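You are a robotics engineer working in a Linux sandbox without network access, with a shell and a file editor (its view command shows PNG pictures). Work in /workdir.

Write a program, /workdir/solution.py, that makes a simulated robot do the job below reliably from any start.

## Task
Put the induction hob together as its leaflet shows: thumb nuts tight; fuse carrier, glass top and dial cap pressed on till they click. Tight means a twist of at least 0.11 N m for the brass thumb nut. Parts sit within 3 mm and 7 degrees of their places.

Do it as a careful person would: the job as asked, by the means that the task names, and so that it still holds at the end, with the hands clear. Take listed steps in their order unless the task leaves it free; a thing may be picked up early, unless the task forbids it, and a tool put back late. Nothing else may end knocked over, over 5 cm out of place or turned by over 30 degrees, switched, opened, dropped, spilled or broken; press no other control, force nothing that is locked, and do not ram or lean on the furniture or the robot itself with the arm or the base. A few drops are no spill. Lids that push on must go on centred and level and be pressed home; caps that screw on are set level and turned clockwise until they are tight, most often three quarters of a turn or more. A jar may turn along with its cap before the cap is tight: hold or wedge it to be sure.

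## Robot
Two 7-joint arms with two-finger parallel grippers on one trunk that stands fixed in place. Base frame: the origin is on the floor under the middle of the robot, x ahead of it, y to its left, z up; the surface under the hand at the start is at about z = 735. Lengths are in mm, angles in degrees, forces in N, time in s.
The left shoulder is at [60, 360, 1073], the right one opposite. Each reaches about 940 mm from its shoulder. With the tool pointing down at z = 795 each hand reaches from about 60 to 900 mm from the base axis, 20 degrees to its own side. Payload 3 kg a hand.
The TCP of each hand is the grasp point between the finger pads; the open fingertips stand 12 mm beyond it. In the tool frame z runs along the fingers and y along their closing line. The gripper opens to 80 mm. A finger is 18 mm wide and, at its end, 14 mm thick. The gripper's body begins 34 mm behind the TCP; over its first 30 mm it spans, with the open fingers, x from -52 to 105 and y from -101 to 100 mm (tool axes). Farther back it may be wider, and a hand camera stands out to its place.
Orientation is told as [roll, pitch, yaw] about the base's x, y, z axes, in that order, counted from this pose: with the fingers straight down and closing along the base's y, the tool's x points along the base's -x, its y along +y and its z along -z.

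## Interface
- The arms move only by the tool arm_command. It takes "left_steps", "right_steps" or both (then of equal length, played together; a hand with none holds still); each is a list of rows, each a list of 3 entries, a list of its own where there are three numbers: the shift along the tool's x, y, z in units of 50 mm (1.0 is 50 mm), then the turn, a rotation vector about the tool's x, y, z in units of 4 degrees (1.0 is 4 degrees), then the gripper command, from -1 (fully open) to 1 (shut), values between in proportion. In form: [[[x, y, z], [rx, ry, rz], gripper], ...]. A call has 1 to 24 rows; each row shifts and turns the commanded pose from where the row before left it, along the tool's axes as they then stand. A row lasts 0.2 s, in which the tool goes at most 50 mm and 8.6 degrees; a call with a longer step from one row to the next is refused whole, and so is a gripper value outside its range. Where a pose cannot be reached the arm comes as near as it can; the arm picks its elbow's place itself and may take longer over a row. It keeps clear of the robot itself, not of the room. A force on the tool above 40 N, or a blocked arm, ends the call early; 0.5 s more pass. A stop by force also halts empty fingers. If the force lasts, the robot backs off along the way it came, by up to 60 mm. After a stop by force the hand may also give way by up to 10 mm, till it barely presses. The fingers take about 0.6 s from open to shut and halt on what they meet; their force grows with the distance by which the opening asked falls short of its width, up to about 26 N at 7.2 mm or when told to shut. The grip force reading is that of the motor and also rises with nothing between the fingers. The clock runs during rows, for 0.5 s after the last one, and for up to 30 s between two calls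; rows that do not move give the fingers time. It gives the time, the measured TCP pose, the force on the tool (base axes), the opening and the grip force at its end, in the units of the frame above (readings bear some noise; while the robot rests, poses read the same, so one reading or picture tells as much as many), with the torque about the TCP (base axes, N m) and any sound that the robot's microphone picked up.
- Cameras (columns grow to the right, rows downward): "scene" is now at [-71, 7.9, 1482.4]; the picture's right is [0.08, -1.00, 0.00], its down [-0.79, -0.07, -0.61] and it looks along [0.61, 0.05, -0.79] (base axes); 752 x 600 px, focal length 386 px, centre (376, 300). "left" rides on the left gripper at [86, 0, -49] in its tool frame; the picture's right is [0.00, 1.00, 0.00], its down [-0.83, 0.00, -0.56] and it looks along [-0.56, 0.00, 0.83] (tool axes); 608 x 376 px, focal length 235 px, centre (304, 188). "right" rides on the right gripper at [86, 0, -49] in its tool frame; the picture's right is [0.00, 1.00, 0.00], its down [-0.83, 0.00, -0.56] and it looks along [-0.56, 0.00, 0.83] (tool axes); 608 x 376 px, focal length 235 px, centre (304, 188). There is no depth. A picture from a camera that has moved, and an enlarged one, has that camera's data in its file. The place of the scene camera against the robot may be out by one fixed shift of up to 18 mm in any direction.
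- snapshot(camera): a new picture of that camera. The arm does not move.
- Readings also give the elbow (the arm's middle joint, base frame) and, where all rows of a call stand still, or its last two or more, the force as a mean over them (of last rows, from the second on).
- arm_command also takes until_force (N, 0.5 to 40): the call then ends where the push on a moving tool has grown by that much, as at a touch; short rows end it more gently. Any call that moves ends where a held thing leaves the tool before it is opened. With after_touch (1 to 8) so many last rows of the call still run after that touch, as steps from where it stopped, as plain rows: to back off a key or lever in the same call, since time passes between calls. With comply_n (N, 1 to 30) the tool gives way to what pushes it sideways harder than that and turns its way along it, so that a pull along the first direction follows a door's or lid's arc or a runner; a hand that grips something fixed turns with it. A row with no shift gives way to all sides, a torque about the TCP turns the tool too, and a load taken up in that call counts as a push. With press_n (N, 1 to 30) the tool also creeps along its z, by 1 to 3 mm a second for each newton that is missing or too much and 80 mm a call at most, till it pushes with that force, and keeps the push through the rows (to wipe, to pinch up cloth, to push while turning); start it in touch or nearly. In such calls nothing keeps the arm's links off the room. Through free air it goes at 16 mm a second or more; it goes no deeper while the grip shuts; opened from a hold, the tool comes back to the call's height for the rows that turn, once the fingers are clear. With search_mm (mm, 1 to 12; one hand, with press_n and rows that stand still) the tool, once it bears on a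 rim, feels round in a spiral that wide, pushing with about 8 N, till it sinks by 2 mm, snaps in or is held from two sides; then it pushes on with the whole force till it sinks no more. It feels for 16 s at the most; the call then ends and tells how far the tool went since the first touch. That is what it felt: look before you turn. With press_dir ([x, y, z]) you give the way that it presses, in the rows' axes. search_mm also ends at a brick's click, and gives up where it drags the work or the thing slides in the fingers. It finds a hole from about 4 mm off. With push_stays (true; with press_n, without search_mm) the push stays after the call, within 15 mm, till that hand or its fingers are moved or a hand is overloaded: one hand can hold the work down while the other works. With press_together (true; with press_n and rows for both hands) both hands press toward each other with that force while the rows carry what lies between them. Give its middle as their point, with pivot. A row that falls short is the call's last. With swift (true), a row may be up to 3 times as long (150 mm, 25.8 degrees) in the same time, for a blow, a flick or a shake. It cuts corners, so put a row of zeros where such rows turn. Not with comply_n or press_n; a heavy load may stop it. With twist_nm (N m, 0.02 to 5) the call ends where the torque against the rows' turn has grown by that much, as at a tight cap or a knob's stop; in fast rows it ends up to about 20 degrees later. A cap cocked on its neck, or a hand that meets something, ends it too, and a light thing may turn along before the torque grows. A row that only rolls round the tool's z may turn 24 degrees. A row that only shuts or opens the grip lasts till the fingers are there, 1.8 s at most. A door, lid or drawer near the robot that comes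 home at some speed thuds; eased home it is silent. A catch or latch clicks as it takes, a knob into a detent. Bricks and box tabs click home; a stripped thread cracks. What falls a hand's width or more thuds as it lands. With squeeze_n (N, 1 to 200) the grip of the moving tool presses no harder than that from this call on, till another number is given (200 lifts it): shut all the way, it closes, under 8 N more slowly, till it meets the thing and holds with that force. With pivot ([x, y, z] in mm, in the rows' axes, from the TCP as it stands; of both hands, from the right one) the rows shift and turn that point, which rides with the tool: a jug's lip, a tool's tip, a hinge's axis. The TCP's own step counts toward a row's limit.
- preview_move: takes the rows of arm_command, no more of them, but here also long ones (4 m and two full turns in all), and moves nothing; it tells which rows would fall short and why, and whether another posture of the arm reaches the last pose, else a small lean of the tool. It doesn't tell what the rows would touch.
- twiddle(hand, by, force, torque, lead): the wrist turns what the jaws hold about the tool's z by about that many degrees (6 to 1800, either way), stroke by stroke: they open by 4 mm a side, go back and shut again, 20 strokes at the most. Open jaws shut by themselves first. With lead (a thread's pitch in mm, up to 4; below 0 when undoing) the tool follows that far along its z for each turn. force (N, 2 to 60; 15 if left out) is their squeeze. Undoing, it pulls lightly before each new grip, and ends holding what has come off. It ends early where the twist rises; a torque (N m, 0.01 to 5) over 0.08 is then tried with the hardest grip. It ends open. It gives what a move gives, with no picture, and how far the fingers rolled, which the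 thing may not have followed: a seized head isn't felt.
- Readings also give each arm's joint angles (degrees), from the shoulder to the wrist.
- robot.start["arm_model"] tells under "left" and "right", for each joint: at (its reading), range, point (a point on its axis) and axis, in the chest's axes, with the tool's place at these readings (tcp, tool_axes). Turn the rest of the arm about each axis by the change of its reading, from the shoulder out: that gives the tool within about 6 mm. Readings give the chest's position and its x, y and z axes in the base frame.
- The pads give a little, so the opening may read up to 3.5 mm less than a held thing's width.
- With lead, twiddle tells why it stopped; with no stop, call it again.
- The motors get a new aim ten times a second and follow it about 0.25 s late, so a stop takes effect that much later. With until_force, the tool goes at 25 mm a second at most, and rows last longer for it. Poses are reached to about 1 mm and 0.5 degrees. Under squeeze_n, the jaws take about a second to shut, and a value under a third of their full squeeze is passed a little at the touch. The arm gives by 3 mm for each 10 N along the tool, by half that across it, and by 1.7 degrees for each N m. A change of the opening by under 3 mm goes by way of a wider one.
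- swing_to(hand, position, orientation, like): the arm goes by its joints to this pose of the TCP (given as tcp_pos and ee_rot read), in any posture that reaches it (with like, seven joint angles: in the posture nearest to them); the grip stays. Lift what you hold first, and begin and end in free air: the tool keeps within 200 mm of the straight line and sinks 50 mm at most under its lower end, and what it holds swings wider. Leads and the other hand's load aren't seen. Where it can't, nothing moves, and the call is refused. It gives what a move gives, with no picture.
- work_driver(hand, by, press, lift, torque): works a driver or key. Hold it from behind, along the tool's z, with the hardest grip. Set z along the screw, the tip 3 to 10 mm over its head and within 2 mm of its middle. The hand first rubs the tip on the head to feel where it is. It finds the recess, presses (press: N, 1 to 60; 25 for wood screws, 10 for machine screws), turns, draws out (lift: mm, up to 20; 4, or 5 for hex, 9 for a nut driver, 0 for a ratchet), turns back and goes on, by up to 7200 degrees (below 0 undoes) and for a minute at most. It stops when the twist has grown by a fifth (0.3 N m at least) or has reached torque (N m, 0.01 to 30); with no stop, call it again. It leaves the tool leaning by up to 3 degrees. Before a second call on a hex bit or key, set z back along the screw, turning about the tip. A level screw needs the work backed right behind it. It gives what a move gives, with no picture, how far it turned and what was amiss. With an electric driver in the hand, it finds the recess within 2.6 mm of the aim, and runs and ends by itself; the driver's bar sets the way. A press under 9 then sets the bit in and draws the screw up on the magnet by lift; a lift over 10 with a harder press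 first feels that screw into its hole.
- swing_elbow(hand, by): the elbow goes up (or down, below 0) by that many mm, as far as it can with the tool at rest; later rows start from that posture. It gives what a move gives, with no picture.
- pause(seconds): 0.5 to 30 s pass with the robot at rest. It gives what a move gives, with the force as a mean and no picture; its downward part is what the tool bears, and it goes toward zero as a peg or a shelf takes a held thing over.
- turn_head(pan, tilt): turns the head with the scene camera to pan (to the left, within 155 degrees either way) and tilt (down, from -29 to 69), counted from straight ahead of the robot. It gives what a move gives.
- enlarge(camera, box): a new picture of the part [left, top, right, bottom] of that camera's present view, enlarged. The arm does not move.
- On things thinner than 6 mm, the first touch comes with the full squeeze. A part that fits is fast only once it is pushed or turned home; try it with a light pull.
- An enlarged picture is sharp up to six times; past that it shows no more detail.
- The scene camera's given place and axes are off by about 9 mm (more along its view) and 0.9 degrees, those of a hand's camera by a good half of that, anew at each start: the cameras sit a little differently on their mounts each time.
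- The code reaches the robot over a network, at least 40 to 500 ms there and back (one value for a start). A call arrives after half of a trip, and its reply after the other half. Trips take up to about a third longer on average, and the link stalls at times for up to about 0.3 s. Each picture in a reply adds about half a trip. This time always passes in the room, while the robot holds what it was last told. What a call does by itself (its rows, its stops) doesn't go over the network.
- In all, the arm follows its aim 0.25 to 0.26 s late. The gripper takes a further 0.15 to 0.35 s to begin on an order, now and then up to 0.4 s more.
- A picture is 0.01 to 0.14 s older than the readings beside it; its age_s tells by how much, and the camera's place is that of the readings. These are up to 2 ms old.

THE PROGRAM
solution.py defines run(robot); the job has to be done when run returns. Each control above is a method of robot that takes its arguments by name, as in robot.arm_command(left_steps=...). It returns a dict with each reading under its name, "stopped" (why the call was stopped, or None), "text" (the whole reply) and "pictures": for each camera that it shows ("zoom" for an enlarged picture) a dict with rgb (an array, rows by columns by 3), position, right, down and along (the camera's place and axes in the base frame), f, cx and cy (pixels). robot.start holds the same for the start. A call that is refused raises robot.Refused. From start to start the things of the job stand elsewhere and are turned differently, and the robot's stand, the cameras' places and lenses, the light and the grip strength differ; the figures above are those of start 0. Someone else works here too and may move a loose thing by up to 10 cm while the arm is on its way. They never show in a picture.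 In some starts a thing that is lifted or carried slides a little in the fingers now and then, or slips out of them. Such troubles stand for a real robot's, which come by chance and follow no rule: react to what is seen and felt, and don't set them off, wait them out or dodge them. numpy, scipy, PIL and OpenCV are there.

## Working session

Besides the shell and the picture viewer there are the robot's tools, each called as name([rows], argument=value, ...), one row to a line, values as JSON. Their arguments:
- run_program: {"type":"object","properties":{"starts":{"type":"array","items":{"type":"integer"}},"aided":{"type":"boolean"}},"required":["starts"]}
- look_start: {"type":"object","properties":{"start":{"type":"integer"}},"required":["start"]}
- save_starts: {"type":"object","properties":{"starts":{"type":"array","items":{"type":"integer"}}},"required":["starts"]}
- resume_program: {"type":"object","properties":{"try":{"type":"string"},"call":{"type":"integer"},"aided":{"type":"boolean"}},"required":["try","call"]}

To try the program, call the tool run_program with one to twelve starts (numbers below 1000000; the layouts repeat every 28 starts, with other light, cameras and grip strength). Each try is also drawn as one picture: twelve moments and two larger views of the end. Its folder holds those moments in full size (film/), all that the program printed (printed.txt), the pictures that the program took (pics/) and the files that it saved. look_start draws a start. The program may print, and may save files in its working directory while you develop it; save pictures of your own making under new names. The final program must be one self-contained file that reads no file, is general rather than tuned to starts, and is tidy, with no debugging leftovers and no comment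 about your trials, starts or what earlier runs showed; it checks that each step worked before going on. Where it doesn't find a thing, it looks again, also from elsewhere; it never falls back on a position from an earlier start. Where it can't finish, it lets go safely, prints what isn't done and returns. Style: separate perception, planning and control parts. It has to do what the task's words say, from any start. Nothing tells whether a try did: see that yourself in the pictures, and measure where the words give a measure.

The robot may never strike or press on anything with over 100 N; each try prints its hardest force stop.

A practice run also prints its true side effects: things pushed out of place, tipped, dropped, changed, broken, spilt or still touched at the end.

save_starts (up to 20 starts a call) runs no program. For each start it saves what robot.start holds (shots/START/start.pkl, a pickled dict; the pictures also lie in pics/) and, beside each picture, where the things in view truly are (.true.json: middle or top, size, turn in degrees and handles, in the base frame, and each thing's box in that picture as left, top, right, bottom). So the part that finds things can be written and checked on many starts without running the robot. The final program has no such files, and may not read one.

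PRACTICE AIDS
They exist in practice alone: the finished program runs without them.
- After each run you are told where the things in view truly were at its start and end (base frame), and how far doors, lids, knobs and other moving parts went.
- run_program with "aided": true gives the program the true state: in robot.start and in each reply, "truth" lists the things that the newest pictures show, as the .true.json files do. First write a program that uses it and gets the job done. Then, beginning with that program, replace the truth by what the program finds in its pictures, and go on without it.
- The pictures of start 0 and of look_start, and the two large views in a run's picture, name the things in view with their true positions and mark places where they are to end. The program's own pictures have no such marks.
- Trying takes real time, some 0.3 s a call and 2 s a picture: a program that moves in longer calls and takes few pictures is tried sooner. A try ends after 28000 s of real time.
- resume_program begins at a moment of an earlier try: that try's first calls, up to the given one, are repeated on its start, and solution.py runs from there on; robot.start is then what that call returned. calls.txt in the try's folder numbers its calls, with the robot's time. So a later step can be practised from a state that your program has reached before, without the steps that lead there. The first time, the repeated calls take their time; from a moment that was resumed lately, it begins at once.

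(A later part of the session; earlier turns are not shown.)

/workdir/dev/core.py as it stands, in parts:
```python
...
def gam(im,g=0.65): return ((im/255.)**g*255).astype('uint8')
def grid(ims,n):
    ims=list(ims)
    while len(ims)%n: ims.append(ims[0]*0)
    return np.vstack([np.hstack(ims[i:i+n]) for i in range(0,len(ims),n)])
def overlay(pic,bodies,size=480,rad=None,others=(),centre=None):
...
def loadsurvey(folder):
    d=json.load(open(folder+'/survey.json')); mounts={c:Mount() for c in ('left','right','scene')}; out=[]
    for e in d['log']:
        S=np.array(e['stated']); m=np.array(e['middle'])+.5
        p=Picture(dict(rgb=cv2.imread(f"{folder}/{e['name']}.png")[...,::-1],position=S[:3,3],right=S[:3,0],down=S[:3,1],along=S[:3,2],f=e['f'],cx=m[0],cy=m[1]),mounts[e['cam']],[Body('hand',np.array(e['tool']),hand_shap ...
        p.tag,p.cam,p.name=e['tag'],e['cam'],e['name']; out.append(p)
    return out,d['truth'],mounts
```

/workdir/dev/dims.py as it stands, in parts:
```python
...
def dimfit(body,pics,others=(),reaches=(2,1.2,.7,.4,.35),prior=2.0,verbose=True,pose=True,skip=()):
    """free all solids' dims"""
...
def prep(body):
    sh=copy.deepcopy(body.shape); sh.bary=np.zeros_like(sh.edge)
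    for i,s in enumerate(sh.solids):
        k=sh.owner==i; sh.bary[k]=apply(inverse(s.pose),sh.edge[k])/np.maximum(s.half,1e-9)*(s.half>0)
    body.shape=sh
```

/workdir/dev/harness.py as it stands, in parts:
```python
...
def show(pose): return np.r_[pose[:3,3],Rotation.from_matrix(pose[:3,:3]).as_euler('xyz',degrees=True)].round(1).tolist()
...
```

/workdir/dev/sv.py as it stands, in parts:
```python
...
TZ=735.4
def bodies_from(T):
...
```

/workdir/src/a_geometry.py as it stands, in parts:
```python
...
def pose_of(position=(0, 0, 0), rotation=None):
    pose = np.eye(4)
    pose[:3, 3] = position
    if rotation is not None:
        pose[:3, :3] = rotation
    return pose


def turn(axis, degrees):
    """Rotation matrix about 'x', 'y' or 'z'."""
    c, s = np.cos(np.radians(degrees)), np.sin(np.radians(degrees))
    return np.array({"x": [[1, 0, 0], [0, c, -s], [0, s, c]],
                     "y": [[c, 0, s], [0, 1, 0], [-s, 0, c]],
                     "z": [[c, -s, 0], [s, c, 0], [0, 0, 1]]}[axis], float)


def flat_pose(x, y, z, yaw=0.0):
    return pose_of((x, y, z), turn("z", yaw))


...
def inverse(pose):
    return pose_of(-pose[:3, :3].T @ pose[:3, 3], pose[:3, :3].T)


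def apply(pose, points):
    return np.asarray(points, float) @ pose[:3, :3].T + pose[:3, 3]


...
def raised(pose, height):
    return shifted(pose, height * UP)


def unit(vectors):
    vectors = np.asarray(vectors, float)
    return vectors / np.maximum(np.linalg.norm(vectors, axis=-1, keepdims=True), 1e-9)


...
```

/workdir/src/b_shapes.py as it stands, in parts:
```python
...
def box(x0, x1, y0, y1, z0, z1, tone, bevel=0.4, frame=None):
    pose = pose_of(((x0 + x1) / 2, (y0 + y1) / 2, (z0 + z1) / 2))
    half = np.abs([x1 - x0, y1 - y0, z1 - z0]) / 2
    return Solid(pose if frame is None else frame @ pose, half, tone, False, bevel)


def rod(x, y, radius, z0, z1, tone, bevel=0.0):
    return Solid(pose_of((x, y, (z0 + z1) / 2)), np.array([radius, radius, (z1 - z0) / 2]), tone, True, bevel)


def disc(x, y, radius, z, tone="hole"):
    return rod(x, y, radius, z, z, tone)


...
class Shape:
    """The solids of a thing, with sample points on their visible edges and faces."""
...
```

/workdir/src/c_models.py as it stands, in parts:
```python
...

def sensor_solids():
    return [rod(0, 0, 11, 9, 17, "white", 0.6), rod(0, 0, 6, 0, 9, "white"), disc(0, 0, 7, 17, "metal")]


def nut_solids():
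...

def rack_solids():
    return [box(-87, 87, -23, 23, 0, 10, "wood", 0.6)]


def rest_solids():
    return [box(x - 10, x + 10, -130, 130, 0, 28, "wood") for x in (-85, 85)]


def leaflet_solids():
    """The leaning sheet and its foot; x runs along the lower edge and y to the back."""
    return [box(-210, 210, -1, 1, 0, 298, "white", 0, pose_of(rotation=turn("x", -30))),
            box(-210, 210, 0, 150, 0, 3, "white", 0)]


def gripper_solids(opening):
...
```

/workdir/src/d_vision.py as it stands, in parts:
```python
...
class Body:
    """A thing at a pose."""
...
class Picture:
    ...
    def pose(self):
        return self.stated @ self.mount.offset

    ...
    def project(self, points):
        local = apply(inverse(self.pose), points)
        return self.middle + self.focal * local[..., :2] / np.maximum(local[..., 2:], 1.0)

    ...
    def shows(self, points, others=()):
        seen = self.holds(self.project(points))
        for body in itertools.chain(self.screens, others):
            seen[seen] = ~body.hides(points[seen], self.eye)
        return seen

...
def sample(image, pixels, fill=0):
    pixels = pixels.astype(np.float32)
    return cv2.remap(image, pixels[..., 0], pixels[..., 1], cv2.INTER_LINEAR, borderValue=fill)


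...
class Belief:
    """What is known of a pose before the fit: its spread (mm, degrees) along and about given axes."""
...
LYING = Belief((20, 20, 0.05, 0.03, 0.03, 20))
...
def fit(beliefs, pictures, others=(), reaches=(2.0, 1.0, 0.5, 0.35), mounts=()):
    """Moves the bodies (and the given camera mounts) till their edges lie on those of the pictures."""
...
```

```bash
cd /workdir/dev; cat dims.py | head -60; python3 - <<'EOF'
from sv import *
ims=[]
def crop(p,c,rad,size=440):
    u=p.project(np.array(c,float)); r=rad*p.focal/apply(inverse(p.pose),c)[2]; s=size/2/r
    return gam(cv2.warpAffine(p.rgb[...,::-1],np.array([[s,0,size/2-s*u[0]],[0,s,size/2-s*u[1]]]),(size,size),flags=cv2.INTER_CUBIC),.8)
def load(s):
    P,T,M=loadsurvey(f'../runs/017_start{s}')
    for k,v in pickle.load(open(f'../tmp/mount{s}.pkl','rb')).items(): M[k].offset=v
    return P,bodies_from(T)
for s in (4,5):
    P,B=load(s); b=[b for b in B if b.kind=='sensor'][0]
    ims+=[crop(p,b.centre,35) for p in P if p.tag==['zoom','heat sensor']][:2]
P,B=load(0); b=[b for b in B if b.kind=='sensor'][0]
ims+=[crop(p,b.centre,30) for p in P if p.tag[0]=='underzoom' and p.cam=='right']
P,B=load(9); b=[b for b in B if b.kind=='display'][0]
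ims+=[crop(p,b.centre,35) for p in P if p.tag[0]=='underzoom' and p.cam=='left']
ims+=[crop(p,[514,-251,745],130) for p in P if p.tag[0]=='under' and p.cam=='right']
ims+=[crop(p,[720,-420,760],200) for p in P if p.tag[0]=='under' and p.cam=='scene']
cv2.imwrite('../tmp/a.png',grid(ims,4))
EOF
```

```text
from core import *
def dimfit(body,pics,others=(),reaches=(2,1.2,.7,.4,.35),prior=2.0,verbose=True,pose=True,skip=()):
    """free all solids' dims"""
    S=body.shape.solids; step=body.shape.step
    tot=np.zeros((len(S),7))
    for reach in reaches:
        if pose: fit({body:LYING},pics,others,reaches=(reach,))
        ms=[EdgeMatch(body,p,others,1.5*reach) for p in pics]; info=np.zeros((len(S),7))
        for i,s in enumerate(S):
            if i in skip: continue
            J=[];R=[];W=[]
            for m in ms:
                k=m.owner==i
                if not k.any(): continue
                miss,lik=m.misses(reach); g=(m.jacobians()[0][:,:3]@body.pose[:3,:3]@s.pose[:3,:3])[k]
                l=(m.local[k]-s.pose[:3,3])@s.pose[:3,:3]; t=np.clip(l/np.maximum(s.half,1e-6),-1,1)
                j=np.zeros((k.sum(),7))
                for a in range(3): j[:,2*a]=g[:,a]*(1-t[:,a])/2; j[:,2*a+1]=g[:,a]*(1+t[:,a])/2
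                if s.round: j[:,0]=g[:,0]; j[:,1]=g[:,1]; j[:,2]=(g[:,:2]*unit(l[:,:2])).sum(1); j[:,3]=0
                if s.flat: j[:,4]=g[:,2]; j[:,5]=0
                J.append(j);R.append(miss[k]);W.append((lik*m.weight)[k]/.3**2)
            if not J: continue
            J=np.vstack(J);R=np.concatenate(R);W=np.concatenate(W); H=J.T@(J*W[:,None])+np.eye(7)/prior**2*4
            d=np.linalg.solve(H,J.T@(W*R)-tot[i]/prior**2*4); tot[i]+=d; info[i]=np.sqrt(np.diag(np.linalg.inv(H)))
            if s.flat: d[5]=d[4]
            c=np.array([d[0]+d[1],d[2]+d[3],d[4]+d[5]])/2; h=np.array([d[1]-d[0],d[3]-d[2],d[5]-d[4]])/2
            if s.round: c[:2]=d[:2]; h[:2]=d[2]
            s.pose=s.pose@pose_of(c); s.half=np.maximum(s.half+h,0 if s.flat else .2)
            if s.flat: s.half[2]=0
        if reach!=reaches[-1]:
            sh=body.shape; keep=sh.gap
        body.shape=Reshape(body.shape,S)
    if verbose:
        for i,s in enumerate(S):
            c=s.pose[:3,:3].T@s.pose[:3,3]; h=s.half
            v=[c[0],c[1],h[0],None,c[2]-h[2],c[2]+h[2]] if s.round else [c[0]-h[0],c[0]+h[0],c[1]-h[1],c[1]+h[1],c[2]-h[2],c[2]+h[2]]
            if s.flat: v[5]=None
            print(f"{i}{'o' if s.round else 'b'}",' '.join(('%.1f'%a if info[i,j]<.3 and info[i,j]>0 else '?') for j,a in enumerate(v) if a is not None),end=' | ')
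        print()
import copy
def Reshape(old,S):
    """move samples with their solids, keep topology"""
    new=copy.copy(old)
    if not hasattr(old,'bary'): raise SystemExit('prep first')
    e=old.edge.copy()
    for i,s in enumerate(S):
        k=old.owner==i; e[k]=apply(s.pose,old.bary[k]*s.half)
    new.edge=e
    new.bulk=[Solid(s.pose,np.maximum(s.half-.9,.05),s.tone,s.round) for s in S if not s.flat]
    return new
def prep(body):
    sh=copy.deepcopy(body.shape); sh.bary=np.zeros_like(sh.edge)
    for i,s in enumerate(sh.solids):
        k=sh.owner==i; sh.bary[k]=apply(inverse(s.pose),sh.edge[k])/np.maximum(s.half,1e-9)*(s.half>0)
    body.shape=sh
```

View /workdir/tmp/a.png

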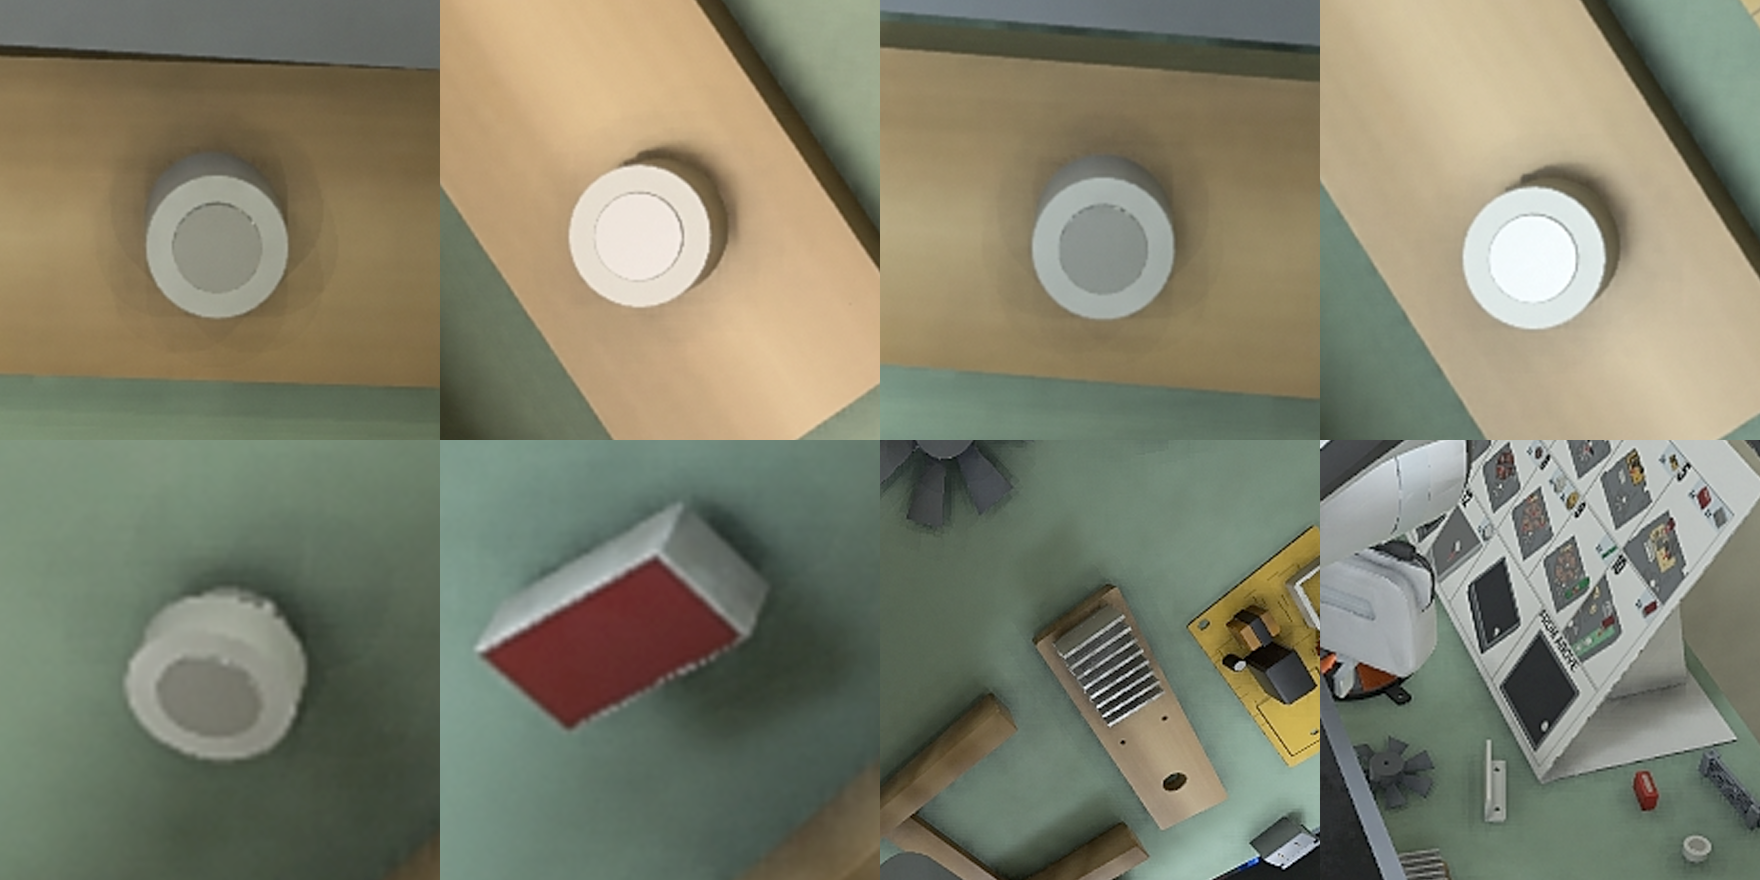

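```bash
cd /workdir/dev; cat >> sv.py <<'EOF'
def load(s):
    P,T,M=loadsurvey(f'../runs/017_start{s}')
    for k,v in pickle.load(open(f'../tmp/mount{s}.pkl','rb')).items(): M[k].offset=v
    return P,bodies_from(T)
def rect(p,frame,hx,hy,k=2.):
    X,Y=np.meshgrid(np.arange(-hx,hx,1/k),np.arange(hy,-hy,-1/k)); im=gam(sample(p.rgb[...,::-1].copy(),p.project(apply(frame,np.stack([X,Y,0*X],-1)))),.8)
    for x in range(-hx//20*20+20,hx,20):
        for y in range(-hy//20*20+20,hy,20): cv2.circle(im,(int((x+hx)*k),int((hy-y)*k)),3 if x==0==y else 1,(255,255,0),-1)
    return im
EOF
python3 - <<'EOF'
from sv import *
from dims import *
P,B=load(0); W=[p for p in P if p.cam!='scene']
rack=Body('rack',flat_pose(589,-43,TZ,-136),Shape([box(-95,95,-24,24,0,10,'wood',.6),disc(54.5,0,7.5,10),disc(-14.7,0,1.8,10),disc(13.3,0,1.8,10)],2.)); prep(rack); dimfit(rack,W,B,(8,5,3,2,1,.5),prior=8,pose=False)
rest=Body('rest',flat_pose(458,93,TZ,-138),Shape([box(-90,-70,-122,122,0,28,'wood'),box(70,90,-122,122,0,28,'wood'),box(-70,70,-8,8,0,10,'wood')],2.))
U=[p for p in W if p.tag[0][:5]=='under']; G=[b for b in B if b.kind=='glass'][0]; up=Body('glass',raised(G.pose,150)); prep(rest); dimfit(rest,U,[up],(8,5,3,2,1,.5),prior=8,pose=False)
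ims=[rect(p,raised(rest.pose,28),180,140,1.6) for p in U if p.tag[0]=='under']
w=[p for p in W if p.tag[0]=='whole']
ims.append(rect(w[0],raised(G.pose,30.5),180,140,1.6))
F=flat_pose(1064,92,TZ,-135); a=np.degrees(np.arcsin(265/297))
ims+= [rect(w[k],F@pose_of((0,96.5,0),turn('x',180-a))@pose_of((0,148.5,0)),240,186,1.2) for k in (2,4)]+[rect(w[5],raised(rack.pose,10),120,93,2.4)]
ims=[cv2.resize(i,(576,448)) for i in ims]
cv2.imwrite('../tmp/a.png',grid(ims,3))
for s in (4,5):
    P,B=load(s); b=[b for b in B if b.kind=='sensor'][0]; Z=[p for p in P if p.tag==['zoom','heat sensor']]
    b.shape=Shape([rod(0,0,11,8,16.5,'white'),rod(0,0,7,16.5,17,'metal'),rod(0,0,6.8,0,8,'white')],1.); fit({b:LYING},Z); prep(b); dimfit(b,Z,prior=3)
EOF
```

```text
0b -97.6 93.8 -25.3 24.1 2.0 11.5 | 1o ? ? ? ? | 2o ? ? ? ? | 3o ? -5.4 0.0 11.0 | 
0b -89.7 -70.5 -122.8 121.2 0.0 27.1 | 1b 70.0 89.9 -122.9 120.8 2.1 27.2 | 2b ? ? -16.1 13.7 8.6 9.0 | 
0o 0.0 -0.1 11.0 9.6 17.0 | 1o 0.1 0.1 7.0 16.7 17.1 | 2o 0.5 0.2 ? ? ? | 
0o 0.0 0.1 11.1 8.8 16.2 | 1o -0.0 -0.1 7.0 16.6 17.0 | 2o 0.5 0.1 ? ? ? | 
```

View /workdir/tmp/a.png

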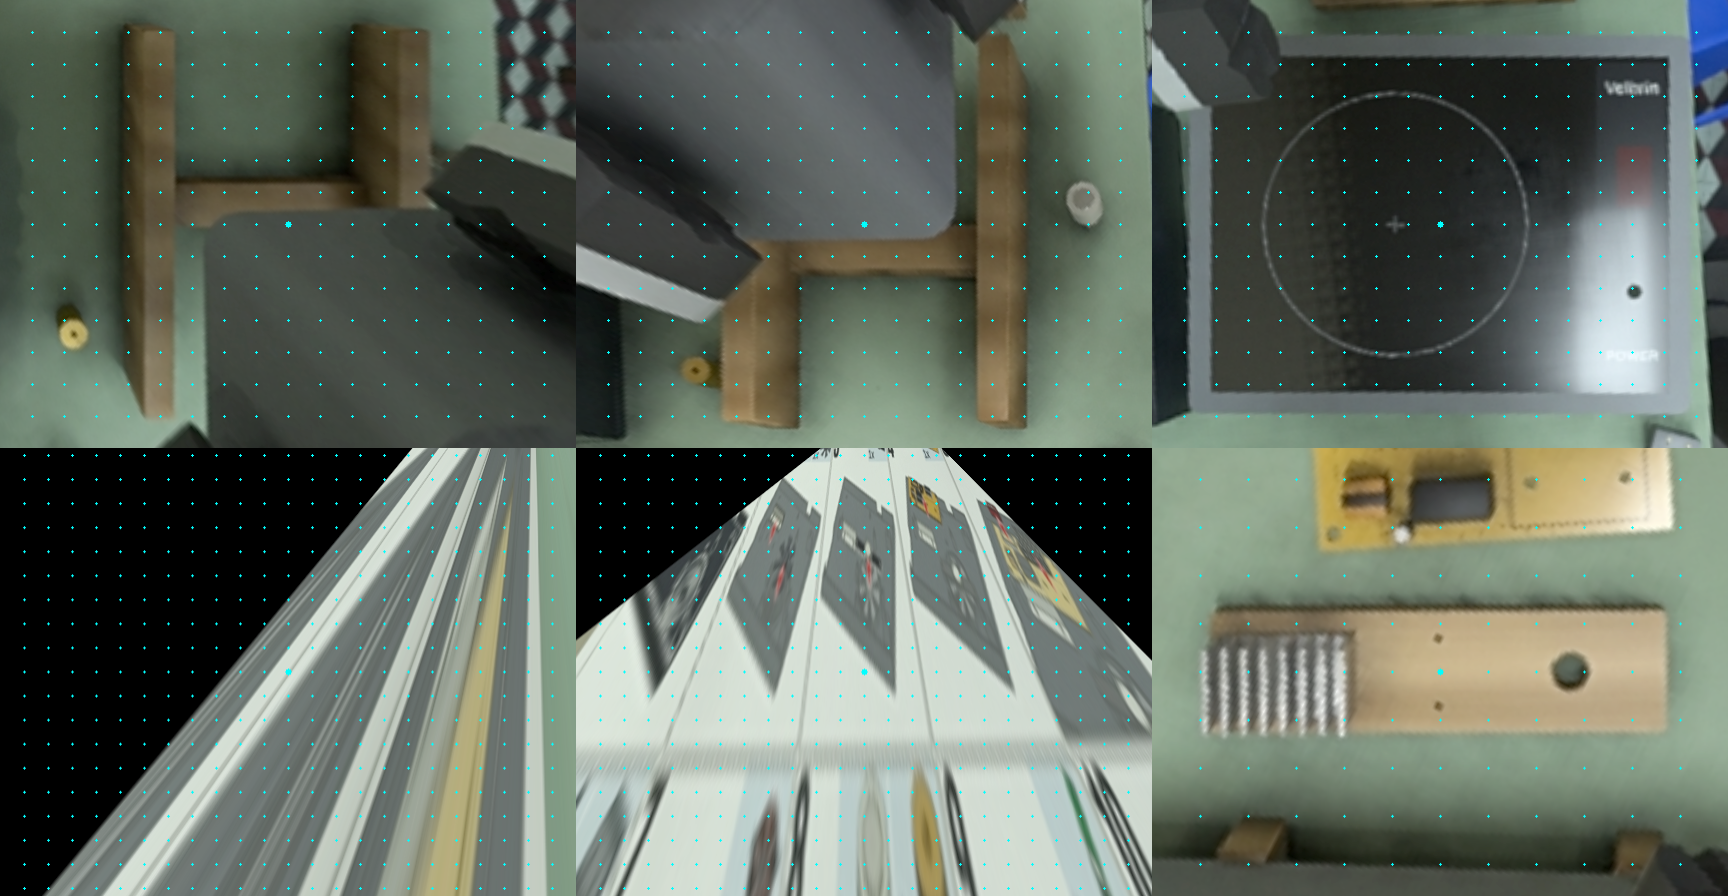

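```bash
cd /workdir; python3 - <<'EOF'
s=open('src/c_models.py').read()
def rep(name,body):
    global s
    i=s.index(f'def {name}('); j=s.index('\n\n\n',i); s=s[:i]+body.strip('\n')+s[j:]
rep('sensor_solids','''
def sensor_solids():
    return [rod(0, 0, 11, 9, 16.6, "white"), rod(0, 0, 7, 0, 9, "white"), disc(0, 0, 7, 16.9, "metal")]
''')
rep('rack_solids','''
def rack_solids():
    return [box(-95, 95, -25, 25, 0, 10, "wood", 0.6), disc(54.5, 0, 7.5, 10), disc(-1, -14, 1.8, 10), disc(-1, 14, 1.8, 10)]
''')
rep('rest_solids','''
def rest_solids():
    return [box(x - 10, x + 10, -122, 122, 0, 28, "wood") for x in (-80, 80)] + [box(-70, 70, -14, 14, 0, 9, "wood")]
''')
rep('leaflet_solids','''
def leaflet_solids():
    """The leaning sheet and its foot; x runs along the lower edge and y to the back."""
    return [box(-210, 210, -1, 1, 0, 298, "print", 0, pose_of((0, -95.5, 0), turn("x", -28))),
            box(-210, 210, -90, 96.5, 0, 2, "white", 0)]
''')
open('src/c_models.py','w').write(s)
EOF
cd dev; python3 - <<'EOF'
from sv import *
from dims import *
P,B=load(0); W=[p for p in P if p.tag[0]=='whole']
L=Body('leaflet',flat_pose(1064,92,TZ,-135)); print(fit({L:LYING},W,B,(8,4,2)),show(L.pose))
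G=[b for b in B if b.kind=='glass'][0]
ims=[overlay(W[k],[L],480,330) for k in (2,4)]+[overlay(W[k],[G],480,200) for k in (0,1)]
cv2.imwrite('../tmp/a.png',grid(ims,4))
EOF
python3 - <<'EOF'
import sys; sys.path.insert(0,'/workdir/dev')
from sv import *
st={}
for s in range(12):
    P,T,M=loadsurvey(f'/workdir/runs/017_start{s}'); B=bodies_from(T)
    if s==3: continue
    W=[p for p in P if p.tag[0]=='whole']; big=[b for b in B if b.kind in('base','glass','main board','key board','coil','bracket','rotor')]
    fit({b:Belief((2,2,.5,.03,.03,1)) for b in big},W,B,(8,4,2,1),[M['left'],M['right']])
    pickle.dump({k:m.offset for k,m in M.items()},open(f'/workdir/tmp/mount{s}.pkl','wb'))
    for p in W:
        f=np.log(p.rgb.astype('float32')+10); f=np.dstack([f[...,0]-f[...,1],f[...,2]-f[...,1],f[...,1]])
        base=[b for b in B if b.kind=='base'][0]; X=apply(base.pose,[(x,y,0) for x in range(-300,500,12) for y in range(-150,480,12)])
        X=X[p.shows(X,B)&(np.hypot(*(X-p.eye)[:,:2].T)<400)]; v=sample(f,p.project(X)[None])[0]; v=v[(v[:,0]<-.04)&(v[:,1]<-.04)]; t=np.median(v,0)
        st.setdefault('TABLE raw',[]).append(t[None]); st.setdefault('table',[]).append(v-t)
        for b in B:
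            X=apply(b.pose,b.shape.skin); n=b.shape.normal@b.pose[:3,:3].T; ok=(unit(p.eye-X)*n).sum(1)>.4
            if np.hypot(*(b.centre-p.eye)[:2])>330: continue
            ok[ok]=p.shows(X[ok]+.3*n[ok],B)
            for tone in set(b.shape.tone[ok]):
                k=ok&(b.shape.tone==tone); v=sample(f,p.project(X[k])[None])[0]-t
                if k.sum()>30: st.setdefault(tone+' '+b.kind,[]).append(v)
for k in sorted(st):
    v=np.vstack(st[k]); q=np.percentile(v,[16,50,84],axis=0); print(f'{k:22}',q[1],(q[2]-q[0])/2)
print(np.vstack(st['TABLE raw']).min(0),np.vstack(st['TABLE raw']).max(0))
EOF
```

```text
{Body(kind='leaflet', pose=array([[  -0.71,    0.71,    0.  , 1064.94],
       [  -0.71,   -0.71,   -0.  ,   92.42],
       [  -0.  ,   -0.  ,    1.  ,  735.41],
       [   0.  ,    0.  ,    0.  ,    1.  ]]), shape=<core.Shape object at 0x7ffac8fa83d0>): Support(seen=np.float64(0.23377749490827598), borne=np.float64(0.77539536629941))} [1064.94   92.42  735.41   -0.01    0.   -134.84]Traceback (most recent call last):
  File "<stdin>", line 13, in <module>
  File "/workdir/src/d_vision.py", line 89, in sample
    return cv2.remap(image, pixels[..., 0], pixels[..., 1], cv2.INTER_LINEAR, borderValue=fill)
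           ~~~~~~~~~^^^^^^^^^^^^^^^^^^^^^^^^^^^^^^^^^^^^^^^^^^^^^^^^^^^^^^^^^^^^^^^^^^^^^^^^^^^
cv2.error: OpenCV(4.12.0) /io/opencv/modules/imgproc/src/imgwarp.cpp:1703: error: (-215:Assertion failed) !_map1.empty() in function 'remap'
```

View /workdir/tmp/a.png

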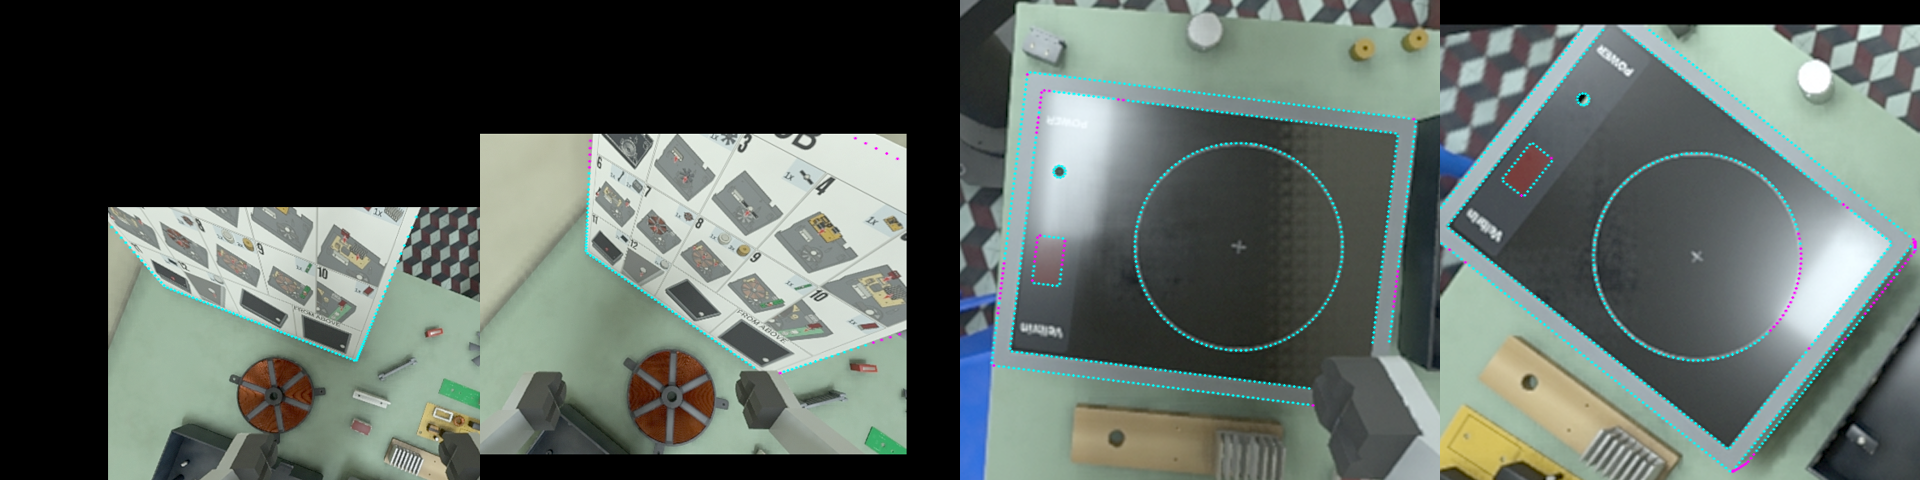

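```bash
cd /workdir; ls; wc -l src/*.py dev/*.py
```

```text
__pycache__
build.sh
dev
pics
runs
shots
solution.py
src
start0
tmp
  109 src/a_geometry.py
  171 src/b_shapes.py
  164 src/c_models.py
  208 src/d_vision.py
   20 src/e_find.py
  103 src/f_reach.py
  133 src/g_relief.py
  111 src/k_hand.py
   60 src/l_pair.py
   11 dev/cal0.py
   11 dev/cal1.py
   14 dev/cal2.py
   29 dev/core.py
   55 dev/dims.py
   17 dev/hand.py
   28 dev/harness.py
   10 dev/iktest.py
   68 dev/lib0.py
   16 dev/mont.py
    9 dev/reachstat.py
   39 dev/sfm.py
   54 dev/survey.py
   31 dev/sv.py
   27 dev/t1.py
   15 dev/t2.py
   35 dev/t3.py
   28 dev/topview.py
   28 dev/tri.py
 1604 total
```

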